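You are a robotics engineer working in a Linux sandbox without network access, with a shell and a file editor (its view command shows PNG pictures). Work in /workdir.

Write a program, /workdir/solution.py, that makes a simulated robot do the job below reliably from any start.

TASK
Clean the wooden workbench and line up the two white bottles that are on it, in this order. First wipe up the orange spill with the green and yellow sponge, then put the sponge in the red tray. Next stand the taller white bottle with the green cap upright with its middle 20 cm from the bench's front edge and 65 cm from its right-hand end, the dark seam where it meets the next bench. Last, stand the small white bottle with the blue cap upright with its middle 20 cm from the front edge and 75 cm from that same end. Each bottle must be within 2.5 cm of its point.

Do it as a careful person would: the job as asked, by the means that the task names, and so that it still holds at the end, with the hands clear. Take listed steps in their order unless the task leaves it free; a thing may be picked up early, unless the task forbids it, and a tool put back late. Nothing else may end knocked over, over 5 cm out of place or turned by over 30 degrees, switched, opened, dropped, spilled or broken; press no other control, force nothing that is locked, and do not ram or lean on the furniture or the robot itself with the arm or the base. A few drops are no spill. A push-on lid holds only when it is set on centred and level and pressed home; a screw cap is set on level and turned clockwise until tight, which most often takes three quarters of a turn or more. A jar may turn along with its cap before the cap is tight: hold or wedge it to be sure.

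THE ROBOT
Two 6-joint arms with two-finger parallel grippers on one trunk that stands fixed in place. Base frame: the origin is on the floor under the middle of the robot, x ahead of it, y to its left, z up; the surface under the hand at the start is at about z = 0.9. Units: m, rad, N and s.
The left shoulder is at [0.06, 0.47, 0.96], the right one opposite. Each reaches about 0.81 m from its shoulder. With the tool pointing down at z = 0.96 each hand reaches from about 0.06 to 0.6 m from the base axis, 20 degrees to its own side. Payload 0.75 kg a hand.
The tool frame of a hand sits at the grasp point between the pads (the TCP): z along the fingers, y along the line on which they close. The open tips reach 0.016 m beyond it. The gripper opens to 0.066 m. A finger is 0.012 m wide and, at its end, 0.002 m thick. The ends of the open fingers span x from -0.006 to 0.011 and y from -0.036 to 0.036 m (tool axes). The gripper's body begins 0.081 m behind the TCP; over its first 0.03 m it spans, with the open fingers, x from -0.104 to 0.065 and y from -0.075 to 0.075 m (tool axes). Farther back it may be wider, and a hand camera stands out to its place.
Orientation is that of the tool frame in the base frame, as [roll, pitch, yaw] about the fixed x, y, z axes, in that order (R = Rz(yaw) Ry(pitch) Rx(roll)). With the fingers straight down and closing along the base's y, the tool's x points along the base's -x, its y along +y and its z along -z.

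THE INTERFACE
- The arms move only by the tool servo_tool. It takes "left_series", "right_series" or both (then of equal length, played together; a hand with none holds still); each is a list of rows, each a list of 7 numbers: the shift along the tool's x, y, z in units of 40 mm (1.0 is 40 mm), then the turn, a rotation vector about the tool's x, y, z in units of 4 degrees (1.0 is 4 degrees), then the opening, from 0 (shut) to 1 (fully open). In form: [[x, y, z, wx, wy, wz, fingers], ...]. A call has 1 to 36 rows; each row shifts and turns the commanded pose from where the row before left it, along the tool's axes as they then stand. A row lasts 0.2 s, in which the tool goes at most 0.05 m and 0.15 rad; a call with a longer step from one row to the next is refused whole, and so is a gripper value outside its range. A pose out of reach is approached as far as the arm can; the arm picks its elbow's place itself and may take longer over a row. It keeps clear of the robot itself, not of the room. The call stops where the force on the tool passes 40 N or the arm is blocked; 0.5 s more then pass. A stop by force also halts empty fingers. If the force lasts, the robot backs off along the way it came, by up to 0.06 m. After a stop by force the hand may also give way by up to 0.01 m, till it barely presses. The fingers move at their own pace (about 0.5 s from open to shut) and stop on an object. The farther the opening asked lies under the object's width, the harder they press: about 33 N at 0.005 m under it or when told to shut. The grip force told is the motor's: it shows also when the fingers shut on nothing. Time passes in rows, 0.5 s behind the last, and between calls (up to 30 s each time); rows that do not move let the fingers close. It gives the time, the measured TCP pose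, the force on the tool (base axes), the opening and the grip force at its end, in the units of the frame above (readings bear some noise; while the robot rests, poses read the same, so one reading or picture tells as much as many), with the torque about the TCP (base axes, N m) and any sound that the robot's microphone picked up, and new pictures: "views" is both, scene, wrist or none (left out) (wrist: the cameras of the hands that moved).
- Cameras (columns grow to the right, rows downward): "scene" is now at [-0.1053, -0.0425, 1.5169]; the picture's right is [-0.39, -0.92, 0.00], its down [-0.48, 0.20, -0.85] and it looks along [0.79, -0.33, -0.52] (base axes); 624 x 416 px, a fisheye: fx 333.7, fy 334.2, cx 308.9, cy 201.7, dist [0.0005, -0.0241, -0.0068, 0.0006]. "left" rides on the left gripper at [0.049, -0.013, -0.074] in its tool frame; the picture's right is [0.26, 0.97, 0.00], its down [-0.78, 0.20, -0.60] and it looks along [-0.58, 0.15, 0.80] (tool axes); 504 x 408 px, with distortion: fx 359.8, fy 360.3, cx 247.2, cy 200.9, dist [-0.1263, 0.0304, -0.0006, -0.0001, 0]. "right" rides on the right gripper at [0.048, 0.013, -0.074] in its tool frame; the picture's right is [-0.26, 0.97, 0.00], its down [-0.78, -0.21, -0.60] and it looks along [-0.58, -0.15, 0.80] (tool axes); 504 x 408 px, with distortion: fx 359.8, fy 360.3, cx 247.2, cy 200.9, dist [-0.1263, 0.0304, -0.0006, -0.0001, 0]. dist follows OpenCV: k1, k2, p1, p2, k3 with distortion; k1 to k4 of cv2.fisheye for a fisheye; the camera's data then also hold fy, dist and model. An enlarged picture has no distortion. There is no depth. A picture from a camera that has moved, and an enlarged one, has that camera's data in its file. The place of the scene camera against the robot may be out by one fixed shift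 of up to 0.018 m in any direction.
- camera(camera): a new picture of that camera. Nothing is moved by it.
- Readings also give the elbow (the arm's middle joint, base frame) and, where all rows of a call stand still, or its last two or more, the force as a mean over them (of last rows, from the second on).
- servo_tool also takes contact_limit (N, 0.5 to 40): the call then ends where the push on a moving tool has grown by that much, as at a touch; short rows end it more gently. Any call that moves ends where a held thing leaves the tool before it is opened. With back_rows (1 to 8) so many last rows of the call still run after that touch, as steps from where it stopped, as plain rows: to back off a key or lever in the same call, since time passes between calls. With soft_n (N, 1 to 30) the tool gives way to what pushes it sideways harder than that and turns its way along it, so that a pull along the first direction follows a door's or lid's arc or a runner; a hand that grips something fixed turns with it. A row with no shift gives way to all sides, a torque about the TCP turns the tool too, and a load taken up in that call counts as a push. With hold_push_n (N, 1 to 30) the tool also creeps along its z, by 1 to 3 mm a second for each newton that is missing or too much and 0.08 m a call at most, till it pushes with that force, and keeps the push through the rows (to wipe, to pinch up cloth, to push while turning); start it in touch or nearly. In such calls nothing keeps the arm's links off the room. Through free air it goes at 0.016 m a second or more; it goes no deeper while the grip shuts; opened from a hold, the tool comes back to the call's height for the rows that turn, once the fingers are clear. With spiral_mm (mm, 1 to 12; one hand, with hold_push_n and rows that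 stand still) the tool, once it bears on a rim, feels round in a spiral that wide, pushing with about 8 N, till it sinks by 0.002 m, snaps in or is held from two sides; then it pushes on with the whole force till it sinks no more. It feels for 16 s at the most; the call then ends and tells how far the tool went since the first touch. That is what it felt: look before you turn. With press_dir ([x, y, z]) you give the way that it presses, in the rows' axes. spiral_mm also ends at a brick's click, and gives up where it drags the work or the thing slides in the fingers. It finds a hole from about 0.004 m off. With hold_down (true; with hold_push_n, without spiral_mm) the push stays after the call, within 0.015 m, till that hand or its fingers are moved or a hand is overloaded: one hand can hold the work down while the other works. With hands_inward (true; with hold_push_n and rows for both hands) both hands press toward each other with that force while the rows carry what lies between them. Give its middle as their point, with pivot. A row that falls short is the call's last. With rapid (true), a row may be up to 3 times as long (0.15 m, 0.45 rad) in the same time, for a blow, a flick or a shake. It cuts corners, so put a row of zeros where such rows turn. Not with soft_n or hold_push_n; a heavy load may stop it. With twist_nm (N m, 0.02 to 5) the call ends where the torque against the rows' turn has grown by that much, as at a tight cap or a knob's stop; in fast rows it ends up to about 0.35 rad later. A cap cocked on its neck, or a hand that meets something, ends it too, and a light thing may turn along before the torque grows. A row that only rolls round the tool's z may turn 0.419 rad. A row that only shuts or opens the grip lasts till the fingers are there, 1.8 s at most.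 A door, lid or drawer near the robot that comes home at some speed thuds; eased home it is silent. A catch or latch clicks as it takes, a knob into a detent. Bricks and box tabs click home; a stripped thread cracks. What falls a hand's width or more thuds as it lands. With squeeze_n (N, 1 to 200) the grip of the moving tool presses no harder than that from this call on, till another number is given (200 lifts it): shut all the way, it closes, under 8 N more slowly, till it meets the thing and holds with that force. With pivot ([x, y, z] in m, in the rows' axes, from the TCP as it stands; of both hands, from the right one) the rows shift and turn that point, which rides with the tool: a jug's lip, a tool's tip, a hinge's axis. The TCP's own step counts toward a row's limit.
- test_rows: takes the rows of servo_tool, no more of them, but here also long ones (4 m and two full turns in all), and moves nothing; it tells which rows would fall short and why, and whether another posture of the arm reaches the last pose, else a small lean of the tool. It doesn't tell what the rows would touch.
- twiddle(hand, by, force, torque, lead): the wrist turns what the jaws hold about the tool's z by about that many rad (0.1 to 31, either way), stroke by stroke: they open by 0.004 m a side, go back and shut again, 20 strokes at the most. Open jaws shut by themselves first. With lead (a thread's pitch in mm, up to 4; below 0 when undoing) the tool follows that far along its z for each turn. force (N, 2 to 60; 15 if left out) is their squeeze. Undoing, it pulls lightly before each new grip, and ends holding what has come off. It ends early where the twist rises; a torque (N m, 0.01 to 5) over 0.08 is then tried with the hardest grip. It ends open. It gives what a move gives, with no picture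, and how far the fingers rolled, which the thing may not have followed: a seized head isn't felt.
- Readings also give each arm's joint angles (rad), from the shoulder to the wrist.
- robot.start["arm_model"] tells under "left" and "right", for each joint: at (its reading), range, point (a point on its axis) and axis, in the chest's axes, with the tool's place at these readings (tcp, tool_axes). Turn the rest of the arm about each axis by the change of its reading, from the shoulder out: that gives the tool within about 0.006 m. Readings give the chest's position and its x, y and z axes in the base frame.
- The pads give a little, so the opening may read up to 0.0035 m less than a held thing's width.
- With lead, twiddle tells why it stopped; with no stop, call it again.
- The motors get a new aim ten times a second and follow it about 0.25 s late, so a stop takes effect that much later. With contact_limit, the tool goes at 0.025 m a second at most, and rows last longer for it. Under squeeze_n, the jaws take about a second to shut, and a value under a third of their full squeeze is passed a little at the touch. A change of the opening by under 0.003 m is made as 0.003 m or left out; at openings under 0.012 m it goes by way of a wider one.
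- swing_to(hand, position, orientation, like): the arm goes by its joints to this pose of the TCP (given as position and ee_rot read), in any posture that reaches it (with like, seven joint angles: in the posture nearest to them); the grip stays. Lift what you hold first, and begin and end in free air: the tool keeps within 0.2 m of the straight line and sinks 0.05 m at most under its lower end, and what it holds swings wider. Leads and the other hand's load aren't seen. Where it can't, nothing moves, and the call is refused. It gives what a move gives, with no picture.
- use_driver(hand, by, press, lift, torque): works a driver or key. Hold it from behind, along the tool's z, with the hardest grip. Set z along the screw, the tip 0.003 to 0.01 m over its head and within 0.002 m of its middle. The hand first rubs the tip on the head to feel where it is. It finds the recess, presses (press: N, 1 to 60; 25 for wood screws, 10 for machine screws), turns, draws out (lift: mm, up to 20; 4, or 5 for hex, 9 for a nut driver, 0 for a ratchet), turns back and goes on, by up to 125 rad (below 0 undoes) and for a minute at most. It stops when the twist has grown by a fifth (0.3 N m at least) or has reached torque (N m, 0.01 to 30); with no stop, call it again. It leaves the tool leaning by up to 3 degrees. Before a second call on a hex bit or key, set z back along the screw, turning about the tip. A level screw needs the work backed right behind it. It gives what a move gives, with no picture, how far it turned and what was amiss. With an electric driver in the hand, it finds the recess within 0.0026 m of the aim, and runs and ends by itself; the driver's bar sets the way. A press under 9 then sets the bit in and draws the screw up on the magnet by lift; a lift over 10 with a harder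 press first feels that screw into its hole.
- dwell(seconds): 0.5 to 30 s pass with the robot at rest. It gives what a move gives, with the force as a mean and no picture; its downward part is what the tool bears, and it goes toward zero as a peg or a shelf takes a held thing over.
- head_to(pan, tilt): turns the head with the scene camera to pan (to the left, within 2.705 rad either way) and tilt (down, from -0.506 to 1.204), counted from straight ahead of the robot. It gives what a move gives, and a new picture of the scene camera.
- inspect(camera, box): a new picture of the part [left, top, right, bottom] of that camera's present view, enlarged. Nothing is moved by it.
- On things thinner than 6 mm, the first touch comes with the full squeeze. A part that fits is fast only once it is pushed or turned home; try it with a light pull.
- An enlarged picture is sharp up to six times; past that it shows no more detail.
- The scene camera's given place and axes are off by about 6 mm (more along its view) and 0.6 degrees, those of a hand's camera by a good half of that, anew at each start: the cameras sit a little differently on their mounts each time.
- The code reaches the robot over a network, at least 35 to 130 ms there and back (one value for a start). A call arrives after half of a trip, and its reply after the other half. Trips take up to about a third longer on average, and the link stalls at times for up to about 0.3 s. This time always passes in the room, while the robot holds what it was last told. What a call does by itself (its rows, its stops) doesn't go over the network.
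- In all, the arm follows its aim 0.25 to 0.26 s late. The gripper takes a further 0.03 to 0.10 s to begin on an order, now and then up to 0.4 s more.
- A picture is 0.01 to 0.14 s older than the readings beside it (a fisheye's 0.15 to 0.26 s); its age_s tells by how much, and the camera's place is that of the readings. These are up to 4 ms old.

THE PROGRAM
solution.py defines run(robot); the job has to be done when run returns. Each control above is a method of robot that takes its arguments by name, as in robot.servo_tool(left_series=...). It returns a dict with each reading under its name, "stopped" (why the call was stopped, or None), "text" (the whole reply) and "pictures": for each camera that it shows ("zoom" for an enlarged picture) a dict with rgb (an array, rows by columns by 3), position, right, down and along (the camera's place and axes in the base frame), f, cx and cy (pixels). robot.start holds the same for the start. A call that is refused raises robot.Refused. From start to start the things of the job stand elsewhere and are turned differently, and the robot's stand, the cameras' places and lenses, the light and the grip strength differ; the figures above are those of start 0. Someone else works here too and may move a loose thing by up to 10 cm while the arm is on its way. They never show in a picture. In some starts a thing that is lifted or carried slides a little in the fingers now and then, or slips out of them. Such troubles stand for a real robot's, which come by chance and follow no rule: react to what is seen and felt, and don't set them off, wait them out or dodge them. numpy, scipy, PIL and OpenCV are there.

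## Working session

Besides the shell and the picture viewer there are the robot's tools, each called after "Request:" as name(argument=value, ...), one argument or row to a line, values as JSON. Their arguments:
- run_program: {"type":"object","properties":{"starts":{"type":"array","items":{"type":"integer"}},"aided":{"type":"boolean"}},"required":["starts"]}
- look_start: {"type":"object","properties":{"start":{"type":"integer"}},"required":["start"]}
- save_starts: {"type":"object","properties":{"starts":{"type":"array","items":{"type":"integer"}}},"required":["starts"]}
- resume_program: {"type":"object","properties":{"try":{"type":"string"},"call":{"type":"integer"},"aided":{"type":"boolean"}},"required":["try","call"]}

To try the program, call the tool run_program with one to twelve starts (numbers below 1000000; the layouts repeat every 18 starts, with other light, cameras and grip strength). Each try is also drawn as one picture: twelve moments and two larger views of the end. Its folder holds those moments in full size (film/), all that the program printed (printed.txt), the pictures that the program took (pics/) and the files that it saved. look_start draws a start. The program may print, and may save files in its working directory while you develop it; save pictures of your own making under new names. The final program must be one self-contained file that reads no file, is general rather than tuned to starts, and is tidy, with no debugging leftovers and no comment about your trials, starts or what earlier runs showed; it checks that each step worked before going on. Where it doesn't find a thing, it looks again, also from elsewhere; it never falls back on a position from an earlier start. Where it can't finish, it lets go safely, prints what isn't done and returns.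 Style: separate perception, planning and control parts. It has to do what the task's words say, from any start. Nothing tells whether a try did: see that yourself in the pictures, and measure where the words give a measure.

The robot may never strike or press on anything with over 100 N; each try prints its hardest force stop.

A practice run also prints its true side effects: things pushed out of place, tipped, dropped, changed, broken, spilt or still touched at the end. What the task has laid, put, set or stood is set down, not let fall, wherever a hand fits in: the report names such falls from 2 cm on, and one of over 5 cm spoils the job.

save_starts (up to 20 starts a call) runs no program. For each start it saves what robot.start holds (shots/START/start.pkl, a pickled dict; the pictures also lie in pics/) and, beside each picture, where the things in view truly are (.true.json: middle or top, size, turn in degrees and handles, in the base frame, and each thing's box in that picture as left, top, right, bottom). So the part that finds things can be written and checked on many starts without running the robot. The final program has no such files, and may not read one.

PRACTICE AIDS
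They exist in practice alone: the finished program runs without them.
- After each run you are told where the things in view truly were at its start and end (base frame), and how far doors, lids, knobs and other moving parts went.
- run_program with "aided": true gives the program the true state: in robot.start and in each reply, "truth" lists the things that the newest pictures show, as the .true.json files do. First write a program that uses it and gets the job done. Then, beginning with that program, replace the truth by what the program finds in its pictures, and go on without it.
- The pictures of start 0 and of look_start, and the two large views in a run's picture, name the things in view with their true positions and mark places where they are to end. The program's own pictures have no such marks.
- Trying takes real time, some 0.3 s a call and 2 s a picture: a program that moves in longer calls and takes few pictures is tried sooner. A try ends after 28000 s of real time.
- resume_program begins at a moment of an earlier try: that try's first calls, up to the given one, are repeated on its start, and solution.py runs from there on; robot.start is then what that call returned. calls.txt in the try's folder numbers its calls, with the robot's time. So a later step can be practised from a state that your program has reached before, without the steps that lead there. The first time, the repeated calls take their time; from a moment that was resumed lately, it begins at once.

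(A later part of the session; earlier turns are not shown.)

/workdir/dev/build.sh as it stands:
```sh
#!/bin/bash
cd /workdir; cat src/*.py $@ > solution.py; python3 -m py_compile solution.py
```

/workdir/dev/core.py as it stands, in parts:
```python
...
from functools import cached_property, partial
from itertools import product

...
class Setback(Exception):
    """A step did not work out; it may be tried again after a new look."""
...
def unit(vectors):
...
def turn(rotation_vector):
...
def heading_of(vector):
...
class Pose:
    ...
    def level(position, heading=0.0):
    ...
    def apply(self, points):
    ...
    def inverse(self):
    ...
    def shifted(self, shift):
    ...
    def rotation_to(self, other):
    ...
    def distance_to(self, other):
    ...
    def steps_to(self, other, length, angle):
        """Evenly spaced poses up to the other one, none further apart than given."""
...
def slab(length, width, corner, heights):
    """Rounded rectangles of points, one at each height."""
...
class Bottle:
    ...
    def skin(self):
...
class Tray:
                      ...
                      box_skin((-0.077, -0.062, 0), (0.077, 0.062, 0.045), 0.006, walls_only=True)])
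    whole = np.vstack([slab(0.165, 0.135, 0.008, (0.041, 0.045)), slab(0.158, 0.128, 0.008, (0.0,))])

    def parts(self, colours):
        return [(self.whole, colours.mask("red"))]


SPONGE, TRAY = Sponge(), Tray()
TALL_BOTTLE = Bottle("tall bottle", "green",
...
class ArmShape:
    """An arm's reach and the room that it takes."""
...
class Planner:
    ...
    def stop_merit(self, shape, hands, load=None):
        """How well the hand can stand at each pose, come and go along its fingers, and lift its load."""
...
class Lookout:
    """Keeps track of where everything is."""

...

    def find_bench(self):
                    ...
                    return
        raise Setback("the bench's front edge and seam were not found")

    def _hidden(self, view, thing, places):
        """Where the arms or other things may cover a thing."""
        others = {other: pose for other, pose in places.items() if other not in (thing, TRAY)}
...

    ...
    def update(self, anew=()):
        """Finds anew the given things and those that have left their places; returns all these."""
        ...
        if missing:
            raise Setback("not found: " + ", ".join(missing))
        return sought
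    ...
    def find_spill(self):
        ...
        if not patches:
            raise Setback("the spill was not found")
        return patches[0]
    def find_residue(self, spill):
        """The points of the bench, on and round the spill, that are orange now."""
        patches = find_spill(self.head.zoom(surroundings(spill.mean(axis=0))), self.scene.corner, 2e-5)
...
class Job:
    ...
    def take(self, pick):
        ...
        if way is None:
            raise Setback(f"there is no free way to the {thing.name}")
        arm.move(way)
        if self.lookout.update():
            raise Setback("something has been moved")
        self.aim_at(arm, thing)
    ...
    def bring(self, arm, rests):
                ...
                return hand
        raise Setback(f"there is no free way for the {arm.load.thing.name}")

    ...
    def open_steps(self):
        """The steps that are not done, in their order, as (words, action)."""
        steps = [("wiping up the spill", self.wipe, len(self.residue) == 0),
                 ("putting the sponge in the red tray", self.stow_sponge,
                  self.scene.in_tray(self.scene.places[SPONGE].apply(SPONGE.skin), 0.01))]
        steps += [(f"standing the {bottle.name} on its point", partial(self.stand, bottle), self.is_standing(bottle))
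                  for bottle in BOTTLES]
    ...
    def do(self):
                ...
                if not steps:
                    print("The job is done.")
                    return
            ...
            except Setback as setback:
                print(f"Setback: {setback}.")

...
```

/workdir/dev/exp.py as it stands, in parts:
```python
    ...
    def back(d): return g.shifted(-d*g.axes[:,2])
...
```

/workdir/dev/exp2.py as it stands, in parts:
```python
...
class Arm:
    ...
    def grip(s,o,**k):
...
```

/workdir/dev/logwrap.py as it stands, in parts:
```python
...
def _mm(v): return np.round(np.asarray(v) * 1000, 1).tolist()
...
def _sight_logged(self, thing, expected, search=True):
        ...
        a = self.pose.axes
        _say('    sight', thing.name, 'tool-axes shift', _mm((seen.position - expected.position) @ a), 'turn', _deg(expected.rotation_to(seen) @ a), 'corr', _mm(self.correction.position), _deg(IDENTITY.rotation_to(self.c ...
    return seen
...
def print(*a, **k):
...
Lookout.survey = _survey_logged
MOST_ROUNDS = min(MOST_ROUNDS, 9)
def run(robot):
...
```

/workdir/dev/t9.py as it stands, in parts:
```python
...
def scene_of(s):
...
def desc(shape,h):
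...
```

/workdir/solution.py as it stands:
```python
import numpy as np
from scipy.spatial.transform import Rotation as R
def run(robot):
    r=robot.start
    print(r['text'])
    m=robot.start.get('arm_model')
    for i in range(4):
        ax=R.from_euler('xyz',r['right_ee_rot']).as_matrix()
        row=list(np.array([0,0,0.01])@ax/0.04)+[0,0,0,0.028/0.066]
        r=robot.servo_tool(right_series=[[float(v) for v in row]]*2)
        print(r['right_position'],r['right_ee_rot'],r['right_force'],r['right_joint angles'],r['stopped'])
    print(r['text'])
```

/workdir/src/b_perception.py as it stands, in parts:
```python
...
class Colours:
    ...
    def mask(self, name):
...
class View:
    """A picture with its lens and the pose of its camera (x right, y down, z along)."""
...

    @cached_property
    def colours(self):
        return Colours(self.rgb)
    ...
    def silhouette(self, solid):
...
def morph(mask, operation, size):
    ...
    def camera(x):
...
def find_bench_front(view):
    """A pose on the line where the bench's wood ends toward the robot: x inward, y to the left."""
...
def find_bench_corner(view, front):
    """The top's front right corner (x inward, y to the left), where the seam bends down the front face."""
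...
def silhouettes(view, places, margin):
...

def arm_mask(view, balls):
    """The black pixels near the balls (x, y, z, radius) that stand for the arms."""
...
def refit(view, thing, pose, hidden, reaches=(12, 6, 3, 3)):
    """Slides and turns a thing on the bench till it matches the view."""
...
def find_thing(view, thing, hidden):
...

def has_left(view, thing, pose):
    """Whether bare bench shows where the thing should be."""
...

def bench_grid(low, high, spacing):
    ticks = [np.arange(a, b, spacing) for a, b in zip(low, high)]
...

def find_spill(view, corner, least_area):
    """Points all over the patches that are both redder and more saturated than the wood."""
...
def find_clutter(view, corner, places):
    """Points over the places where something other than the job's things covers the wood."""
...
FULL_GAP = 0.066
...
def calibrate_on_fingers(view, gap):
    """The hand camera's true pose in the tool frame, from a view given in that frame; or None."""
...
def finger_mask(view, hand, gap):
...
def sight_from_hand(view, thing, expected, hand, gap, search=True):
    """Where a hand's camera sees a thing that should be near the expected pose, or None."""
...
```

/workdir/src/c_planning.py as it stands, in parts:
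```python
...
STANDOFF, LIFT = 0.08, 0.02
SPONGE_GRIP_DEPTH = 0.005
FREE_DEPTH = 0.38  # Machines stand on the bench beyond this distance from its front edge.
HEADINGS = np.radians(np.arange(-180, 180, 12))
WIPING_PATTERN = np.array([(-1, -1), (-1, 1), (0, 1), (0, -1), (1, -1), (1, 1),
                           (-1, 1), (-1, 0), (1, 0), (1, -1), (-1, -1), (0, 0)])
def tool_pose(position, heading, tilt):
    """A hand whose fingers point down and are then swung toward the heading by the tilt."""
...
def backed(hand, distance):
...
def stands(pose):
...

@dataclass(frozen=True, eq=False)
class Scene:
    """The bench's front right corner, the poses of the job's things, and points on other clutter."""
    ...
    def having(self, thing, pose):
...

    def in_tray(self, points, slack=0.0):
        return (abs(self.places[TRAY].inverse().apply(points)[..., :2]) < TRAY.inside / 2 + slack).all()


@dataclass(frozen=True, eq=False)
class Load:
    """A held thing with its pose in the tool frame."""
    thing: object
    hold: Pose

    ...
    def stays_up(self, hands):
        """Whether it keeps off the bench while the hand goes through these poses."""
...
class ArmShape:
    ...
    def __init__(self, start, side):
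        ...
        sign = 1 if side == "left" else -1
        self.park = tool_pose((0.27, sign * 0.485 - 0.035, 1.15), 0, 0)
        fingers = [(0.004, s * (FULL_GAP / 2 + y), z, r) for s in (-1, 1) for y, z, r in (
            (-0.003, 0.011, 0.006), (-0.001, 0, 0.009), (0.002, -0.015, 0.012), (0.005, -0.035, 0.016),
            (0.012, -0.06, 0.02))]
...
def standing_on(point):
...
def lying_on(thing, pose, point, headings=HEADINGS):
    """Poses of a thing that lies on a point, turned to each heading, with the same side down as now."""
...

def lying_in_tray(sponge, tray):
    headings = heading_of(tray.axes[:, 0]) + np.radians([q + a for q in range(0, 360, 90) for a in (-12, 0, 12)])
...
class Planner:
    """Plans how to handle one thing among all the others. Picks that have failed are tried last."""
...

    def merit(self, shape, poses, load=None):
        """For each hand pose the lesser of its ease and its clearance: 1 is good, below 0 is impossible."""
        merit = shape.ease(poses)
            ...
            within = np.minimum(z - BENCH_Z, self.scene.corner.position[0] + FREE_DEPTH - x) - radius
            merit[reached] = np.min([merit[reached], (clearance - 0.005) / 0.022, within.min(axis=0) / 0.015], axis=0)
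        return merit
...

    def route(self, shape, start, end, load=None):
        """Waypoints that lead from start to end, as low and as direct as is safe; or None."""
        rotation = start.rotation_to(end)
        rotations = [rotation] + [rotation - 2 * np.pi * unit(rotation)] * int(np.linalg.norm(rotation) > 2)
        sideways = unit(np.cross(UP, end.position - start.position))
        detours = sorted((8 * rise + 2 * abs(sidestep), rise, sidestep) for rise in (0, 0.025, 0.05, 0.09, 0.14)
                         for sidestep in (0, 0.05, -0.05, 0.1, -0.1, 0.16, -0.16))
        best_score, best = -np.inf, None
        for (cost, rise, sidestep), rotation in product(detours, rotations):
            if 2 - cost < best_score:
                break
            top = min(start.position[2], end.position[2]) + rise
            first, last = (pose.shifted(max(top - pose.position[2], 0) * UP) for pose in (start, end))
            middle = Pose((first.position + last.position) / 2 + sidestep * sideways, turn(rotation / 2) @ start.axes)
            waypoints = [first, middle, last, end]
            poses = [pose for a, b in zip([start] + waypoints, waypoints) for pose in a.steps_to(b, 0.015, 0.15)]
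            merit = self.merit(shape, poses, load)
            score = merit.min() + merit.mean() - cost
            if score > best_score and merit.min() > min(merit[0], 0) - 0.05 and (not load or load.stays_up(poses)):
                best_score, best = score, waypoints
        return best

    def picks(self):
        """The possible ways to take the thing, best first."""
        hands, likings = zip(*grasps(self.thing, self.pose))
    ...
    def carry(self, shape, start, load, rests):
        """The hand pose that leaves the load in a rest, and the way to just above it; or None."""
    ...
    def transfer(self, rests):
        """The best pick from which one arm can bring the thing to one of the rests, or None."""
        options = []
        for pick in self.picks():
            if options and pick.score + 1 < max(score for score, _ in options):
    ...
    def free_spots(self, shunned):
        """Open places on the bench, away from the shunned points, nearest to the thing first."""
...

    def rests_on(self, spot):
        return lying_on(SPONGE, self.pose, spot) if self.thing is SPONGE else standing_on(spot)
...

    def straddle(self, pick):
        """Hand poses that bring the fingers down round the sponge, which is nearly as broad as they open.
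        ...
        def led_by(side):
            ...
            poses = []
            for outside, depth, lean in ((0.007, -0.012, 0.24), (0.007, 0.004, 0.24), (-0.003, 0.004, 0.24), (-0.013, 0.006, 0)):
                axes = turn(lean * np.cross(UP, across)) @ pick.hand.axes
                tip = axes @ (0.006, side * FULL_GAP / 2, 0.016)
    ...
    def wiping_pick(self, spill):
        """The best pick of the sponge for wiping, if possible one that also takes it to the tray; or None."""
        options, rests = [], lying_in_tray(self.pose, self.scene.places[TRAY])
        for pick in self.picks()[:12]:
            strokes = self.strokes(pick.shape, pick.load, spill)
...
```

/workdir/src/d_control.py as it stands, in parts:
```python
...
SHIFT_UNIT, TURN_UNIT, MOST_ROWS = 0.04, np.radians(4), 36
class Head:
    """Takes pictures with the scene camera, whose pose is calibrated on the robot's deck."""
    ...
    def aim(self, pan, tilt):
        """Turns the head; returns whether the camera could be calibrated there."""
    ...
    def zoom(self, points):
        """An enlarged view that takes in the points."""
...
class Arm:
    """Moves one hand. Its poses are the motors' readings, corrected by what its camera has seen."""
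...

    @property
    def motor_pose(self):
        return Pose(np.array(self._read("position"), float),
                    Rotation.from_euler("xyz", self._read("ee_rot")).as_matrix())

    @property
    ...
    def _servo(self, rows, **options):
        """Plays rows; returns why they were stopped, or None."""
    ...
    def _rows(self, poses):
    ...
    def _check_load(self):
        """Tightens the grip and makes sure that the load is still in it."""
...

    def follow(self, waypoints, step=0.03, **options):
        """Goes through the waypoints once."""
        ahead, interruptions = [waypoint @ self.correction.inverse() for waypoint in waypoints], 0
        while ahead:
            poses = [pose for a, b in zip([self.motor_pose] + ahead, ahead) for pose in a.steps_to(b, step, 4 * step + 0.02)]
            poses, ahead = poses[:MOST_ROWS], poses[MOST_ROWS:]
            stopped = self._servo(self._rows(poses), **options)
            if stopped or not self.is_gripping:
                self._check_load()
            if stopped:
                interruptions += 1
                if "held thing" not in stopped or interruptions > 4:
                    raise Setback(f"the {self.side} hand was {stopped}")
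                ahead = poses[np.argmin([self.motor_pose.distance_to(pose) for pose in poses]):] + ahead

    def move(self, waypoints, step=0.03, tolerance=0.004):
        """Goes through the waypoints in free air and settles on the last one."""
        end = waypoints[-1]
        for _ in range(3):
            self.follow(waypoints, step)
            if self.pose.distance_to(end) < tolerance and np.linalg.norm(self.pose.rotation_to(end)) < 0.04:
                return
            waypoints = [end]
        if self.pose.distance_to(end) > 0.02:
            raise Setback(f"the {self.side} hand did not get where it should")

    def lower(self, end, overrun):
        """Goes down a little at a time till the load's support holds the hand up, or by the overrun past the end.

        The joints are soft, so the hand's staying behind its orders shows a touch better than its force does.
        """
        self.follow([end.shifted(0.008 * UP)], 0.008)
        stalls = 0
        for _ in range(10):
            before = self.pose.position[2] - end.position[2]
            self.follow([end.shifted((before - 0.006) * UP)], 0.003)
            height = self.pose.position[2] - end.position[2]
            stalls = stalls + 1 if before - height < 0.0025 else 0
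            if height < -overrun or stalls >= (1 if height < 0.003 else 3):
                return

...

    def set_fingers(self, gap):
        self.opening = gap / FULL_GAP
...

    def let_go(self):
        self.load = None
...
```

```bash
cd /workdir && cp -r src dev/src_010 && python3 - <<'EOF'
import re
def sub(path, old, new, count=1):
    s=open(path).read()
    assert old in s, (path, old[:60])
    open(path,'w').write(s.replace(old,new,count))

# geometry
g='src/a_geometry.py'
sub(g,'''    @property
    def width(self):
        return 2 * self.radius

''','')
sub(g,'''    whole = np.vstack([slab(0.165, 0.135, 0.008, (0.041, 0.045)), slab(0.158, 0.128, 0.008, (0.0,))])
''','''    whole = np.vstack([slab(0.165, 0.135, 0.008, (0.041, 0.045)), slab(0.158, 0.128, 0.008, (0.0,))])

    def walls_facing(self, point):
        """The walls whose outer sides face the point."""
        return [self.skin[sign * self.skin[:, axis] > self.inside[axis] / 2 - 0.001]
                for axis, sign in product((0, 1), (-1, 1)) if sign * point[axis] > self.inside[axis] / 2]
''')

# perception
p='src/b_perception.py'
s=open(p).read()
a=s.index('def has_left'); b=s.index('def bench_grid')
s=s[:a]+'''def bare_share(view, thing, pose):
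    """The share of the thing's silhouette in which bare bench shows."""
    margin = 0.005 * view.focal[0] / np.linalg.norm(pose.position - view.camera.position)
    inside = morph(view.silhouette(pose.apply(thing.skin)), cv2.MORPH_ERODE, 2 * int(margin) + 1)
    return (view.colours.mask("wood") & inside).sum() / max(inside.sum(), 1)


def displacement(thing, before, after):
    """How far a thing's surface has moved between two poses, its symmetries aside."""
    return cKDTree(after.apply(thing.skin)).query(before.apply(thing.skin))[0].max()


'''+s[b:]
s=s.replace('''def arm_mask(view, balls):''','''def cover_of(view, thing, places):
    """Where other things may cover the thing."""
    covered = silhouettes(view, {other: pose for other, pose in places.items() if other not in (thing, TRAY)}, 2)
    if thing is SPONGE and TRAY in places:
        for wall in TRAY.walls_facing(places[TRAY].inverse().apply(view.camera.position)):
            covered |= view.silhouette(places[TRAY].apply(wall))
    return covered


def arm_mask(view, balls):''')
open(p,'w').write(s)

# planning
c='src/c_planning.py'
sub(c,'SPONGE_GRIP_DEPTH = 0.005','SPONGE_GRIP_DEPTH = 0.006')
sub(c,'''    def merit(self, shape, poses, load=None):
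        """For each hand pose the lesser of its ease and its clearance: 1 is good, below 0 is impossible."""''',
'''    def merit(self, shape, poses, load=None, ample=0.022):
        """For each hand pose the lesser of its ease and its clearance: 1 is ample, below 0 is impossible."""''')
sub(c,'(clearance - 0.005) / 0.022','(clearance - 0.005) / ample')
s=open(c).read()
a=s.index('    def route('); b=s.index('    def picks(')
s=s[:a]+'''    def route(self, shape, start, end, load=None):
        """Waypoints that lead safely from start to end, low down with a load; or None."""
        rotation = start.rotation_to(end)
        rotations = [rotation] + [rotation - 2 * np.pi * unit(rotation)] * int(np.linalg.norm(rotation) > 2)
        sideways = unit(np.cross(UP, end.position - start.position))
        detours = sorted(((8 if load else 0.5) * rise + 2 * abs(sidestep), rise, sidestep)
                         for rise in (0, 0.025, 0.05, 0.09, 0.14)
                         for sidestep in (0, 0.05, -0.05, 0.1, -0.1, 0.16, -0.16))
        least_cost, best = np.inf, None
        for (cost, rise, sidestep), rotation in product(detours, rotations):
            if cost > least_cost:
                break
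            top = min(start.position[2], end.position[2]) + rise
            first, last = (pose.shifted(max(top - pose.position[2], 0) * UP) for pose in (start, end))
            middle = Pose((first.position + last.position) / 2 + sidestep * sideways, turn(rotation / 2) @ start.axes)
            waypoints = [first, middle, last, end]
            poses = [pose for a, b in zip([start] + waypoints, waypoints) for pose in a.steps_to(b, 0.015, 0.15)]
            merit = self.merit(shape, poses, load, ample=0.04)
            cost += 0.5 * ((1 - merit) ** 3).sum()
            if cost < least_cost and merit.min() > min(merit[0], 0) - 0.05 and (not load or load.stays_up(poses)):
                least_cost, best = cost, waypoints
        return best

'''+s[b:]
a=s.index('    def rests_on('); b=s.index('    def straddle(')
s=s[:a]+'''    def ways_to_rest(self, shunned):
        """Lists of poses in which the thing can rest on the free spots; the poses of a list are alike."""
        spots = self.free_spots(shunned)[:24:2]
        lying = [[rest] for spot in spots for rest in lying_on(self.thing, self.pose, spot, HEADINGS[::3])]
        if self.thing is SPONGE:
            return lying
        return [standing_on(spot) for spot in spots] + ([] if stands(self.pose) else lying)

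    def put_aside(self, shunned, helps):
        """A pick and the rests that bring the thing to a free spot, where it helps the scene; or None."""
        for rests in self.ways_to_rest(shunned) if self.picks else ():
            pick = self.transfer(rests)
            if pick and helps(self.scene.having(self.thing, rests[0])):
                return pick, rests
        return None

'''+s[b:]
s=s.replace('''    def picks(self):''','''    @cached_property
    def picks(self):''').replace('self.picks()','self.picks')
s=s.replace('''            for outside, depth, lean in ((0.007, -0.012, 0.24), (0.007, 0.004, 0.24), (-0.003, 0.004, 0.24), (-0.013, 0.006, 0)):
''','''            for outside, depth, lean in STRADDLE:
''')
s=s.replace('''WIPING_PATTERN =''','''# How far the leading fingertip is outside the sponge's side and under its top, and how the hand leans.
STRADDLE = ((0.009, -0.012, 0.3), (0.009, 0.009, 0.3), (-0.004, 0.009, 0.3), (-0.013, 0.009, 0.0))
WIPING_PATTERN =''')
s=s.replace('''        options, rests = [], lying_in_tray(self.pose, self.scene.places[TRAY])
''','''        options, rests = [], self.scene.rests_in_tray()
''')
a=s.index('def lying_in_tray'); b=s.index('@dataclass(frozen=True, eq=False)\nclass Pick')
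s=s[:a]+s[b:]
s=s.replace('''    def in_tray(self, points, slack=0.0):
        return (abs(self.places[TRAY].inverse().apply(points)[..., :2]) < TRAY.inside / 2 + slack).all()
''','''    def in_tray(self, points, slack=0.0):
        return (abs(self.places[TRAY].inverse().apply(points)[..., :2]) < TRAY.inside / 2 + slack).all()

    def rests_in_tray(self):
        tray = self.places[TRAY]
        headings = heading_of(tray.axes[:, 0]) + np.radians([q + a for q in range(0, 360, 90) for a in (-12, 0, 12)])
        return [rest for x, y in ((0, 0), (0.012, 0), (-0.012, 0), (0, 0.012), (0, -0.012))
                for rest in lying_on(SPONGE, self.places[SPONGE], tray.apply((x, y, TRAY.floor)), headings)]
''')
s=s.replace('''        self.park = tool_pose((0.27, sign * 0.485 - 0.035, 1.15), 0, 0)
''','''        self.park = tool_pose((0.27, sign * 0.485 - 0.035, 1.15), 0, 0)
        self.vantages = [tool_pose((0.4, sign * y, 1.15), -sign * np.pi / 2, 0) for y in (0.4, 0.15)]
''')
open(c,'w').write(s)

# control
d='src/d_control.py'
s=open(d).read()
a=s.index('    def follow('); b=s.index('    def set_fingers(')
s=s[:a]+'''    def follow(self, waypoints, step=0.03, **options):
        """Goes through the waypoints once."""
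        ahead = [waypoint @ self.correction.inverse() for waypoint in waypoints]
        for _ in range(5):
            poses = [pose for a, b in zip([self.motor_pose] + ahead, ahead)
                     for pose in a.steps_to(b, step, 4 * step + 0.02)]
            rows = self._rows(poses)
            for first in range(0, len(rows), MOST_ROWS):
                stopped = self._servo(rows[first:first + MOST_ROWS], **options)
                if stopped or not self.is_gripping:
                    self._check_load()
                if stopped:
                    break
            else:
                return
            # A soft load that gives in the grip also stops the call, although it is still held.
            if "held thing" not in stopped:
                break
            distances = [self.motor_pose.distance_to(pose) for pose in poses[first:first + MOST_ROWS]]
            ahead = poses[first + np.argmin(distances):]
        raise Setback(f"the {self.side} hand was {stopped}")

    def move(self, waypoints, step=0.03, tolerance=0.008):
        """Goes through the waypoints and makes up for what the soft joints fall short of the last one."""
        end = waypoints[-1]
        for _ in range(4):
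            self.follow(waypoints, step)
            if self.pose.distance_to(end) < tolerance and np.linalg.norm(self.pose.rotation_to(end)) < 0.05:
                return
            waypoints = [end]
        if self.pose.distance_to(end) > 0.02:
            raise Setback(f"the {self.side} hand did not get where it should")

    def rise(self, height):
        """Goes straight up. A hand that has been pressing down first has to take its push back."""
        top = self.pose.position[2] + height
        for _ in range(6):
            missing = top - self.pose.position[2]
            if missing < 0.006:
                return
            self.follow([self.pose.shifted(missing * UP)], 0.01)

    def lower(self, end, overrun):
        """Goes down a little at a time till the load's support holds the hand up, or by the overrun past the end.

        The joints are soft, so the hand's staying behind its orders shows a touch better than its force does.
        """
        self.follow([end.shifted(0.008 * UP)], 0.008)
        stalls = 0
        for _ in range(10):
            before = self.pose.position[2] - end.position[2]
            self.follow([end.shifted((before - 0.006) * UP)], 0.003)
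            height = self.pose.position[2] - end.position[2]
            stalls = stalls + 1 if before - height < 0.0025 else 0
            if height < -overrun or stalls >= (1 if height < 0.003 else 3):
                return

    def rub(self, strokes, force):
        self.follow(strokes, 0.015, hold_push_n=force, press_dir=list(-UP @ self.motor_pose.axes))

'''+s[b:]
a=s.index('    def let_go(')
s=s[:a]+'''    def grip(self, thing, pose, gap):
        """Closes on a thing that is at the pose; the fingers centre it between them."""
        self.set_fingers(gap)
        if not self.is_gripping:
            raise Setback(f"the fingers missed the {thing.name}")
        hold = self.pose.inverse() @ pose
        self.load = Load(thing, Pose(hold.position * (1, 0, 1), hold.axes))

    def let_go(self):
        self.load = None
        if self.opening < 1:
            self.set_fingers(FULL_GAP)

    def view(self):
        """A picture from the hand's camera, placed by its calibrated mount."""
        view = View(self.robot.camera(camera=self.side)["pictures"][self.side])
        view.camera = self.motor_pose.inverse() @ view.camera
        if self.camera_mount is None and self.gap > FULL_GAP - 0.002:
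            self.camera_mount = calibrate_on_fingers(view, self.gap)
        view.camera = self.pose @ (self.camera_mount or view.camera)
        return view

    def sight(self, thing, expected, search=True):
        return sight_from_hand(self.view(), thing, expected, self.pose, self.gap, search)

    def align_with(self, thing, pose, most_shift):
        """Corrects the hand's pose by where its camera sees a thing whose pose is known."""
        seen = self.sight(thing, pose)
        if seen is None or seen.distance_to(pose) > most_shift or np.linalg.norm(seen.rotation_to(pose)) > 0.25:
            raise Setback(f"the hand's camera does not see the {thing.name} where it was")
        self.correction = self.motor_pose.inverse() @ pose @ seen.inverse() @ self.pose
'''
open(d,'w').write(s)
EOF
cat > src/e_job.py <<'EOF'


# ======================================================================================
# The job: keeping track of the things, handling them, and the steps in their order
# ======================================================================================

FROM_FRONT = 0.20
FROM_SEAM = {TALL_BOTTLE: 0.65, SMALL_BOTTLE: 0.75}
NEAR_ENOUGH = 0.013
SPONGE_GAP, WIPING_FORCE = 0.028, 3
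MOST_ROUNDS = 24

HEAD_AIMS = ((-0.1, 1.14), (-0.25, 1.2), (0.05, 1.2), (-0.1, 1.0))
WORK_AREA = [(0.2, 0, BENCH_Z), (0.66, 0, BENCH_Z), (0.4, -0.46, BENCH_Z), (0.4, 0.4, BENCH_Z)]
SEAM_AREA = list(product((0.2, 0.55), (-0.9, -0.55), (BENCH_Z,)))
THINGS = (SMALL_BOTTLE, TALL_BOTTLE, TRAY, SPONGE)
NO_POINTS = np.zeros((0, 3))


def surroundings(point, reach=0.12):
    return point * (1, 1, 0) + list(product((-reach, reach), (-reach, reach), (BENCH_Z, BENCH_Z + 0.1)))


class Lookout:
    """Keeps track of where everything is."""

    def __init__(self, head, arms):
        self.head, self.arms = head, arms
        self.scene = None
        self.seen_by_head = ()

    def _find_bench(self):
        for pan, tilt in HEAD_AIMS:
            if self.head.aim(pan, tilt):
                front = find_bench_front(self.head.wide)
                corner = front and find_bench_corner(self.head.zoom(SEAM_AREA), front)
                if corner:
                    return corner
        raise Setback("the bench's front edge and seam were not found")

    def _hidden(self, view, thing, places):
        """Where the arms or other things may cover a thing."""
        balls = np.vstack([arm.shape.balls([arm.pose])[0] for arm in self.arms])
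        return arm_mask(view, balls) | cover_of(view, thing, places)

    def _locate(self, view, places):
        """Adds the missing things that the head's view shows, each measured in a close look."""
        for thing in THINGS * 2:
            pose = None if thing in places else find_thing(view, thing, self._hidden(view, thing, places))
            if pose:
                close = self.head.zoom(surroundings(pose.position))
                places[thing] = refit(close, thing, pose, self._hidden(close, thing, places))[0]

    def _close_views(self):
        for y in (0, 0.33, -0.33):
            yield self.head.zoom(surroundings(np.array([0.42, y, BENCH_Z]), 0.21))

    def _hand_views(self):
        """Views from the sides, each with the mask of the fingers in it. The hands must be parked."""
        for arm in self.arms:
            for vantage in arm.shape.vantages:
                arm.follow([vantage])
                view = arm.view()
                fingers = finger_mask(view, arm.pose, arm.gap)
                arm.follow([arm.shape.park])
                yield view, fingers

    def survey(self):
        """Finds everything anew, with the hands parked."""
        corner = self.scene.corner if self.scene else self._find_bench()
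        overview, places = self.head.zoom(WORK_AREA), {}
        for view in chain([overview], self._close_views()):
            self._locate(view, places)
            if len(places) == len(THINGS):
                break
        self.seen_by_head = tuple(places)
        for view, fingers in self._hand_views() if len(places) < len(THINGS) else ():
            found = {thing: find_thing(view, thing, fingers) for thing in THINGS if thing not in places}
            places.update({thing: pose for thing, pose in found.items() if pose})
            if len(places) == len(THINGS):
                break
        else:
            missing = [thing.name for thing in THINGS if thing not in places]
            if missing:
                raise Setback("not found: " + ", ".join(missing))
        self.scene = Scene(corner, places, find_clutter(overview, corner, places))

    def notice_moves(self):
        """Follows up the things that have been moved since they were last seen; returns whether there are any."""
        view, before = self.head.zoom(WORK_AREA), self.scene.places
        held = {arm.load.thing: arm.pose @ arm.load.hold for arm in self.arms if arm.load}
        bare = {thing: bare_share(view, thing, before[thing]) for thing in self.seen_by_head if thing not in held}
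        places = {thing: pose for thing, pose in {**before, **held}.items() if bare.get(thing, 0) < 0.08}
        self._locate(view, places)
        moved = {}
        for thing in bare:
            if thing not in places and bare[thing] > 0.3:
                raise Setback(f"the {thing.name} is no longer where it was")
            if thing in places and displacement(thing, before[thing], places[thing]) > 0.012:
                moved[thing] = places[thing]
        self.scene = replace(self.scene, places={**before, **moved})
        return bool(moved)

    def find_spill(self):
        """Points all over the spill, with the hands parked."""
        overview = self.head.zoom(WORK_AREA)
        for view in chain([overview], self._close_views(), (view for view, _ in self._hand_views())):
            patches = find_orange(view, self.scene.corner, 5e-4)
            if patches:
                return patches[0]
        raise Setback("the spill was not found")

    def find_residue(self, spill):
        """The points of the bench, on and round the spill, that are orange now."""
        patches = find_orange(self.head.zoom(surroundings(spill.mean(axis=0))), self.scene.corner, 2e-5)
        near = cKDTree(spill)
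        return np.vstack([NO_POINTS] + [patch for patch in patches if near.query(patch)[0].min() < 0.015])


class Handler:
    """Takes, carries and sets down things."""

    def __init__(self, robot):
        self.arms = {side: Arm(robot, side) for side in ("left", "right")}
        self.lookout = Lookout(Head(robot), list(self.arms.values()))
        self.failed_picks = []

    def planner(self, thing=None, scene=None):
        shapes = [arm.shape for arm in self.arms.values()]
        return Planner(scene or self.lookout.scene, shapes, thing, self.failed_picks)

    def park(self, arm):
        """Draws the empty hand back and up, and takes it out of the head's view of the bench."""
        if arm.pose.position[2] < BENCH_Z + 0.17:
            arm.follow([backed(arm.pose, STANDOFF)], 0.015)
            arm.follow([arm.pose.shifted((BENCH_Z + 0.22 - arm.pose.position[2]) * UP)])
        arm.correction = IDENTITY
        if arm.pose.distance_to(arm.shape.park) > 0.03:
            way = self.lookout.scene and self.planner().route(arm.shape, arm.pose, arm.shape.park)
            arm.follow(way or [arm.shape.park])

    def clear_hands(self, shunned):
        """Sets down what is still held, away from the shunned points, and parks the hands."""
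        for arm in self.arms.values():
            if arm.load:
                self.get_rid_of_load(arm, shunned)
            arm.let_go()
            self.park(arm)

    def get_rid_of_load(self, arm, shunned):
        load = arm.load
        planner = self.planner(load.thing)
        plans = (planner.carry(arm.shape, arm.pose, load, rests) for rests in planner.ways_to_rest(shunned))
        try:
            hand, way = next(filter(None, plans))
            arm.move(way, 0.02)
        except (StopIteration, Setback):
            lowest = (arm.pose @ load.hold).apply(load.thing.skin)[:, 2].min()
            hand = arm.pose.shifted((BENCH_Z - lowest) * UP)
        if arm.load:
            self.set_down(arm, hand)

    def take(self, pick):
        """Grips and lifts a thing; returns the arm that holds it."""
        arm, thing = self.arms[pick.shape.side], pick.load.thing
        pose = self.lookout.scene.places[thing]
        self.failed_picks.append(pick)
        way = self.planner().route(pick.shape, arm.pose, backed(pick.hand, STANDOFF))
        if way is None:
            raise Setback(f"there is no free way to the {thing.name}")
        arm.move(way)
        if self.lookout.notice_moves():
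            raise Setback("something has been moved")
        arm.align_with(thing, pose, most_shift=0.035)
        arm.move([backed(pick.hand, 0.05)], 0.015, tolerance=0.004)
        arm.align_with(thing, pose, most_shift=0.012)
        if thing is SPONGE:
            self.straddle(arm, pick)
        else:
            arm.follow([pick.hand], 0.01)
        arm.grip(thing, pose, SPONGE_GAP if thing is SPONGE else 0)
        arm.rise(LIFT)
        self.failed_picks.remove(pick)
        return arm

    def straddle(self, arm, pick):
        above, beside, nudging, upright, down = self.planner(SPONGE).straddle(pick)
        arm.move([above], 0.01, tolerance=0.003)
        arm.move([beside], 0.005, tolerance=0.004)
        arm.follow([nudging, upright], 0.003)
        seen = arm.sight(SPONGE, upright @ pick.load.hold.shifted((0, 0, 0.01)), search=False)
        if seen and abs(arm.pose.inverse().apply(seen.position)[1]) > 0.005:
            arm.rise(LIFT)
            raise Setback("the sponge is not between the fingers")
        arm.move([down], 0.005, tolerance=0.004)

    def bring(self, arm, rests):
        """Carries the load to above one of the rests that the scene offers; returns the hand's pose to set it down."""
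        for _ in range(3):
            plan = self.planner(arm.load.thing).carry(arm.shape, arm.pose, arm.load, rests(self.lookout.scene))
            if plan is None:
                break
            hand, way = plan
            arm.move(way, 0.02)
            if not self.lookout.notice_moves():
                return hand
        raise Setback(f"there is no free way for the {arm.load.thing.name}")

    def set_down(self, arm, hand):
        thing = arm.load.thing
        arm.lower(hand, 0.003 if thing is SPONGE else 0.012)
        arm.let_go()
        if thing is SPONGE:
            arm.rise(TRAY.height)

    def choose_pick(self, thing, choose, shunned):
        """The pick that choose(planner) finds; if there is none, the thing or a bottle is first put elsewhere."""
        pick = choose(self.planner(thing))
        for mover in () if pick else dict.fromkeys((thing, SMALL_BOTTLE, TALL_BOTTLE)):
            plan = self.planner(mover).put_aside(shunned, lambda scene: choose(self.planner(thing, scene)))
            if plan:
                arm = self.take(plan[0])
                self.set_down(arm, self.bring(arm, lambda scene: plan[1]))
                self.park(arm)
                self.lookout.survey()
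                pick = choose(self.planner(thing))
                break
        if pick is None:
            raise Setback(f"no hand can bring the {thing.name} to its place")
        return pick

    def relocate(self, thing, rests, shunned):
        arm = self.take(self.choose_pick(thing, lambda planner: planner.transfer(rests(planner.scene)), shunned))
        self.set_down(arm, self.bring(arm, rests))

    def rub_over(self, arm, points):
        planner = self.planner(SPONGE)
        plan = planner.strokes(arm.shape, arm.load, points)
        way = plan and planner.route(arm.shape, arm.pose, plan[1][0].shifted(LIFT * UP), arm.load)
        if not way:
            raise Setback("there is no free way to the spill")
        strokes = plan[1]
        arm.move(way, 0.02)
        if self.lookout.notice_moves():
            raise Setback("something has been moved")
        arm.follow(strokes[:1], 0.008)
        arm.rub(strokes[1:], WIPING_FORCE)
        arm.rise(LIFT)


class Job:
    """Looks, does the first step that is not done, and looks again, till all are done."""

    def __init__(self, robot):
        self.setbacks = (Setback, robot.Refused)
        self.handler = Handler(robot)
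        self.lookout = self.handler.lookout
        self.spill = self.residue = None
        self.has_rubbed = False
        self.stood = ()

    def goal_of(self, bottle):
        return self.lookout.scene.corner.apply((FROM_FRONT, FROM_SEAM[bottle], 0))

    @property
    def kept_free(self):
        """The points where nothing is to be put aside."""
        if self.spill is None:
            return NO_POINTS
        return np.vstack([self.spill] + [self.goal_of(bottle) for bottle in BOTTLES])

    def look(self):
        self.handler.clear_hands(self.kept_free)
        self.lookout.survey()
        if self.spill is None:
            self.spill = self.residue = self.lookout.find_spill()
        elif self.has_rubbed and not self.stood:
            self.residue = self.lookout.find_residue(self.spill)

    def wipe(self):
        """Wipes till no orange is left, looking each time with the sponge over the tray, and leaves it there."""
        handler = self.handler
        pick = handler.choose_pick(SPONGE, lambda planner: planner.wiping_pick(self.residue), self.kept_free)
        arm = handler.take(pick)
        for _ in range(3):
            handler.rub_over(arm, self.residue)
            self.has_rubbed = True
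            hand = handler.bring(arm, Scene.rests_in_tray)
            self.residue = self.lookout.find_residue(self.spill)
            if not len(self.residue):
                handler.set_down(arm, hand)
                return
        raise Setback("some of the spill is left")

    def stow_sponge(self):
        self.handler.relocate(SPONGE, Scene.rests_in_tray, self.kept_free)

    def stand(self, bottle):
        self.stood = BOTTLES[:BOTTLES.index(bottle) + 1]
        self.handler.relocate(bottle, lambda scene: standing_on(self.goal_of(bottle)), self.kept_free)

    def is_wiped(self):
        return self.has_rubbed and not len(self.residue)

    def is_stowed(self):
        scene = self.lookout.scene
        return self.has_rubbed and scene.in_tray(scene.places[SPONGE].apply(SPONGE.skin), slack=0.01)

    def is_stood(self, bottle):
        """Whether the bottle has been stood in its turn and is on its point."""
        if bottle not in self.stood:
            return False
        pose = self.lookout.scene.places[bottle]
        return stands(pose) and np.linalg.norm(pose.position - self.goal_of(bottle)) < NEAR_ENOUGH

    def open_steps(self):
        """The steps that are not done, in their order, as (words, action)."""
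        steps = [("wiping up the spill", self.wipe, self.is_wiped()),
                 ("putting the sponge in the red tray", self.stow_sponge, self.is_stowed())]
        steps += [(f"standing the {bottle.name} on its point", partial(self.stand, bottle), self.is_stood(bottle))
                  for bottle in BOTTLES]
        return [(words, action) for words, action, done in steps if not done]

    def do(self):
        for rounds_left in reversed(range(MOST_ROUNDS)):
            try:
                self.look()
                steps = self.open_steps()
                if not steps:
                    print("The job is done.")
                    return
                # The last rounds only clear the hands and look.
                if rounds_left >= 2:
                    _, action = steps[0]
                    action()
            except self.setbacks as setback:
                print(f"Setback: {setback}.")
        print("Not done: " + "; ".join(words for words, _ in self.open_steps()) + ".")


def run(robot):
    Job(robot).do()
EOF
sed -i 's/^def find_spill(view/def find_orange(view/' src/b_perception.py
sed -i 's/^from itertools import product/from itertools import chain, product/' src/a_geometry.py
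python3 - <<'EOF'
s=open('/workdir/dev/logwrap.py').read()
s=s.replace("'corr', _mm","'in-tool', _mm(self.pose.inverse().apply(seen.position)), 'corr', _mm").replace(", 'mount', self.camera_mount is not None","")
s=s.replace("MOST_ROUNDS = min(MOST_ROUNDS, 9)","MOST_ROUNDS = min(MOST_ROUNDS, 14)")
s=s.replace("""            line = f"{s.n} {name[:5]} {'<'.join(chain[:3])}\"""","""            line = f"{s.n} {name[:3]} {'<'.join([c for c in chain if c != 'follow'][:2])}\"""")
open('/workdir/dev/logwrap.py','w').write(s)
EOF
dev/build.sh dev/logwrap.py && python3 -m pyflakes solution.py 2>/dev/null | head; cat dev/t9.py
```

```text
from load import *
def scene_of(s):
    st=pickle.load(open(f'shots/{s}/start.pkl','rb')); T={}
    for f in glob.glob(f'shots/{s}/pics/*.true.json'): T.update(truthd(json.load(open(f))['things']))
    top=T['tyre bench top']['top']; corner=Pose.level((top[0]-0.148,top[1]-0.75,0.9))
    P={b:Pose.level((*T[NAMES[b.name]]['centre'][:2],0.9)) for b in BOTTLES}
    P[TRAY]=Pose.level((*T['red tray']['centre'][:2],0.9),np.radians(T['red tray']['yaw']))
    c=np.array(T['sponge']['corners'])[:,:2]; e=max([c[1]-c[0],c[2]-c[1]],key=np.linalg.norm)
    P[SPONGE]=Pose.level(T['sponge']['centre'],heading_of(e))
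    g=bench_grid((-0.035,-0.045),(0.035,0.045),0.004).reshape(-1,3); g=g[(g[:,0]/0.035)**2+(g[:,1]/0.045)**2<1]
    return st,Scene(corner,P,np.zeros((0,3))),g+[*corner.apply((0.183,0.702,0))[:2],0]
def desc(shape,h):
    z=h.axes[:,2]; return f"{shape.side[0]} az{np.degrees(heading_of(np.cross(h.axes[:,1],UP))):.0f}({np.degrees(heading_of(h.position-shape.shoulder)):.0f}) t{np.degrees(np.arccos(-z[2])):.0f}"
if __name__=='__main__':
  for s in range(18):
    try: st,scene,spill=scene_of(s)
    except KeyError as e: print(s,'missing',e); continue
    shapes=[ArmShape(st,side) for side in ('left','right')]; t=time.time(); out=[]
    sh,h,load=plan_wiping_pick(scene,shapes,spill); room=Room(scene,SPONGE); sc,strokes=plan_strokes(room,sh,load,scene.places[SPONGE],spill)
    c=plan_carry(room,sh,strokes[-1].shifted(LIFT*UP),load,rests_in_tray(scene.places[SPONGE],scene.places[TRAY]))
    out.append(f"{desc(sh,h)} m{room.stop_merit(sh,[h],None)[0]:.1f} wipe {sc:.1f} {desc(sh,strokes[0])} tray "+(f"{desc(sh,c[0])} m{room.stop_merit(sh,[c[0]],load)[0]:.2f}" if c else 'NONE'))
    scene=scene.having(SPONGE,scene.places[TRAY].shifted(0.019*UP))
    for b,dy in zip(BOTTLES,(0.65,0.75)):
        goal=scene.corner.apply((0.2,dy,0)); rests=rests_on(b,None,goal); r=plan_transfer(scene,shapes,b,rests)
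        if r is None: out.append('NONE'); continue
        sh,h,load=r; room=Room(scene,b); c=plan_carry(room,sh,h.shifted(LIFT*UP),load,rests)
        out.append(f"{desc(sh,h)} m{room.stop_merit(sh,[h],None)[0]:.1f} > {desc(sh,c[0])} m{room.stop_merit(sh,[c[0]],load)[0]:.1f} up{c[1][1].position[2]-h.position[2]:.2f}")
        scene=scene.having(b,Pose.level(goal))
    print(s,' | '.join(out),f'{time.time()-t:.1f}s')
```

```bash
cd /workdir && python3 - <<'EOF'
def sub(path, old, new, count=1):
    s=open(path).read()
    assert old in s, (path, old[:60])
    open(path,'w').write(s.replace(old,new,count))
sub('src/d_control.py','''    def grip(self, thing, pose, gap):
        """Closes on a thing that is at the pose; the fingers centre it between them."""
''','''    def centred(self, pose):
        """The pose of a thing after the fingers have pushed it to midway between them."""
        return pose.shifted(-self.pose.inverse().apply(pose.position)[1] * self.pose.axes[:, 1])

    def grip(self, thing, pose, gap):
''')
sub('src/d_control.py','''        hold = self.pose.inverse() @ pose
        self.load = Load(thing, Pose(hold.position * (1, 0, 1), hold.axes))
''','''        self.load = Load(thing, self.pose.inverse() @ self.centred(pose))
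''')
sub('src/e_job.py','''        seen = arm.sight(SPONGE, upright @ pick.load.hold.shifted((0, 0, 0.01)), search=False)
        if seen and abs(arm.pose.inverse().apply(seen.position)[1]) > 0.005:
''','''        seen = arm.sight(SPONGE, arm.centred(self.lookout.scene.places[SPONGE]), search=False)
        if seen and seen.distance_to(arm.centred(seen)) > 0.005:
''')
s=open('dev/t9.py').read()
s=s[:s.index("if __name__")]+'''def wd(way,h): return f"up{way[1].position[2]-h.position[2]:.2f} side{np.linalg.norm((way[1].position-(way[0].position+way[2].position)/2)):.2f}"
if __name__=='__main__':
  for s in range(18):
    try: st,scene,spill=scene_of(s)
    except KeyError as e: print(s,'missing',e); continue
    shapes=[ArmShape(st,side) for side in ('left','right')]; t=time.time(); out=[]
    P=Planner(scene,shapes,SPONGE); k=P.wiping_pick(spill); sh=k.shape; sc,strokes=P.strokes(sh,k.load,spill)
    w0=Planner(scene,shapes).route(sh,sh.park,backed(k.hand,STANDOFF)); w1=P.route(sh,k.hand.shifted(LIFT*UP),strokes[0].shifted(LIFT*UP),k.load)
    c=P.carry(sh,strokes[-1].shifted(LIFT*UP),k.load,scene.rests_in_tray())
    out.append(f"{desc(sh,k.hand)} {wd(w0,k.hand)} wipe {wd(w1,k.hand)} {sc:.1f} tray "+(f"{wd(c[1],c[0])} m{P.stop_merit(sh,[c[0]],k.load)[0]:.2f}" if c else 'NONE'))
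    scene=scene.having(SPONGE,scene.places[TRAY].shifted(0.019*UP))
    for b,dy in zip(BOTTLES,(0.65,0.75)):
        goal=scene.corner.apply((0.2,dy,0)); rests=standing_on(goal); P=Planner(scene,shapes,b); k=P.transfer(rests)
        if k is None: out.append('NONE'); continue
        sh,h=k.shape,k.hand; c=P.carry(sh,h.shifted(LIFT*UP),k.load,rests)
        out.append(f"{desc(sh,h)} m{P.stop_merit(sh,[h])[0]:.1f} > m{P.stop_merit(sh,[c[0]],k.load)[0]:.1f} {wd(c[1],h)}")
        scene=scene.having(b,Pose.level(goal))
    print(s,' | '.join(out),f'{time.time()-t:.1f}s')
'''
open('dev/t9.py','w').write(s)
EOF
dev/build.sh dev/logwrap.py; python3 dev/t9.py; nproc
```

```text
0 r az68(47) t25 up0.15 side0.00 wipe up0.02 side0.10 0.8 tray up0.11 side0.00 m0.43 | r az48(52) t45 m1.0 > m1.0 up0.02 side0.00 | l az-36(-57) t45 m1.0 > m1.0 up0.02 side0.00 6.1s
1 r az82(68) t30 up0.15 side0.00 wipe up0.02 side0.00 0.8 tray up0.07 side0.00 m0.39 | l az-48(-29) t35 m1.0 > m1.0 up0.02 side0.00 | l az-24(-36) t35 m1.0 > m1.0 up0.02 side0.00 2.7s
2 r az96(44) t20 up0.15 side0.00 wipe up0.02 side0.00 0.8 tray up0.07 side0.00 m0.43 | l az-60(-38) t45 m1.0 > m1.0 up0.02 side0.05 | l az-36(-47) t35 m1.0 > m1.0 up0.02 side0.00 1.7s
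3 r az26(56) t25 up0.15 side0.00 wipe up0.02 side0.00 1.0 tray up0.11 side0.00 m0.43 | l az-120(-37) t45 m0.7 > m1.0 up0.02 side0.05 | l az-36(-43) t35 m0.9 > m1.0 up0.02 side0.00 3.9s
4 r az94(44) t25 up0.15 side0.00 wipe up0.02 side0.00 1.0 tray up0.11 side0.00 m0.33 | l az-120(-43) t45 m0.5 > m1.0 up0.02 side0.05 | l az-48(-49) t35 m1.0 > m1.0 up0.02 side0.00 4.9s
5 r az19(37) t20 up0.15 side0.00 wipe up0.02 side0.00 1.0 tray up0.07 side0.00 m0.37 | l az-48(-39) t45 m1.0 > m0.8 up0.02 side0.00 | l az-84(-55) t45 m1.0 > m1.0 up0.05 side0.00 2.7s
6 r az94(54) t25 up0.15 side0.00 wipe up0.02 side0.00 1.0 tray up0.11 side0.00 m0.43 | l az-60(-40) t52 m1.0 > m1.0 up0.02 side0.00 | l az-60(-56) t35 m1.0 > m1.0 up0.02 side0.00 3.9s
7 r az104(52) t25 up0.15 side0.00 wipe up0.02 side0.00 1.0 tray up0.11 side0.00 m0.43 | r az60(57) t45 m1.0 > m1.0 up0.02 side0.00 | l az-48(-56) t35 m1.0 > m1.0 up0.02 side0.00 4.5s
8 r az52(52) t30 up0.15 side0.00 wipe up0.02 side0.16 0.8 tray up0.07 side0.00 m0.39 | l az-96(-35) t45 m1.0 > m1.0 up0.02 side0.05 | l az-36(-40) t35 m1.0 > m1.0 up0.02 side0.00 2.6s
9 r az100(43) t25 up0.15 side0.00 wipe up0.02 side0.00 1.0 tray up0.11 side0.00 m0.43 | l az-12(-35) t45 m0.4 > m0.8 up0.02 side0.00 | l az-36(-37) t35 m1.0 > m1.0 up0.02 side0.00 3.1s
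10 r az82(43) t20 up0.15 side0.00 wipe up0.02 side0.00 1.0 tray up0.11 side0.00 m0.37 | l az-60(-42) t45 m1.0 > m1.0 up0.02 side0.00 | l az-36(-57) t45 m1.0 > m1.0 up0.02 side0.00 3.9s
11 r az37(53) t25 up0.15 side0.00 wipe up0.02 side0.05 1.0 tray up0.11 side0.00 m0.43 | l az-60(-44) t45 m0.9 > m1.0 up0.02 side0.05 | l az-60(-54) t35 m1.0 > m1.0 up0.02 side0.00 4.8s
12 r az34(56) t25 up0.15 side0.00 wipe up0.02 side0.05 1.0 tray up0.11 side0.00 m0.43 | r az48(54) t45 m1.0 > m1.0 up0.02 side0.00 | l az-60(-58) t35 m1.0 > m1.0 up0.02 side0.00 7.3s
13 r az41(59) t25 up0.15 side0.00 wipe up0.02 side0.00 1.0 tray up0.11 side0.00 m0.43 | l az-12(-35) t45 m1.0 > m1.0 up0.02 side0.00 | l az-24(-52) t45 m1.0 > m1.0 up0.02 side0.00 4.2s
14 r az145(58) t25 up0.15 side0.00 wipe up0.02 side0.00 1.0 tray up0.11 side0.00 m0.33 | l az-60(-42) t45 m1.0 > m1.0 up0.02 side0.00 | l az-48(-57) t35 m1.0 > m1.0 up0.02 side0.00 4.4s
15 r az8(42) t25 up0.15 side0.00 wipe up0.02 side0.16 0.9 tray up0.11 side0.00 m0.43 | l az-96(-40) t45 m1.0 > m1.0 up0.02 side0.05 | l az-48(-45) t35 m1.0 > m1.0 up0.02 side0.00 5.4s
16 r az-32(44) t25 up0.15 side0.00 wipe up0.02 side0.05 0.9 tray up0.11 side0.00 m0.43 | r az72(52) t45 m1.0 > m1.0 up0.02 side0.00 | l az-48(-52) t35 m1.0 > m1.0 up0.02 side0.00 7.8s
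17 r az90(32) t25 up0.15 side0.00 wipe up0.02 side0.10 1.0 tray up0.11 side0.00 m0.43 | r az48(52) t45 m1.0 > m1.0 up0.02 side0.00 | l az-36(-59) t45 m1.0 > m1.0 up0.02 side0.00 5.9s
2
```

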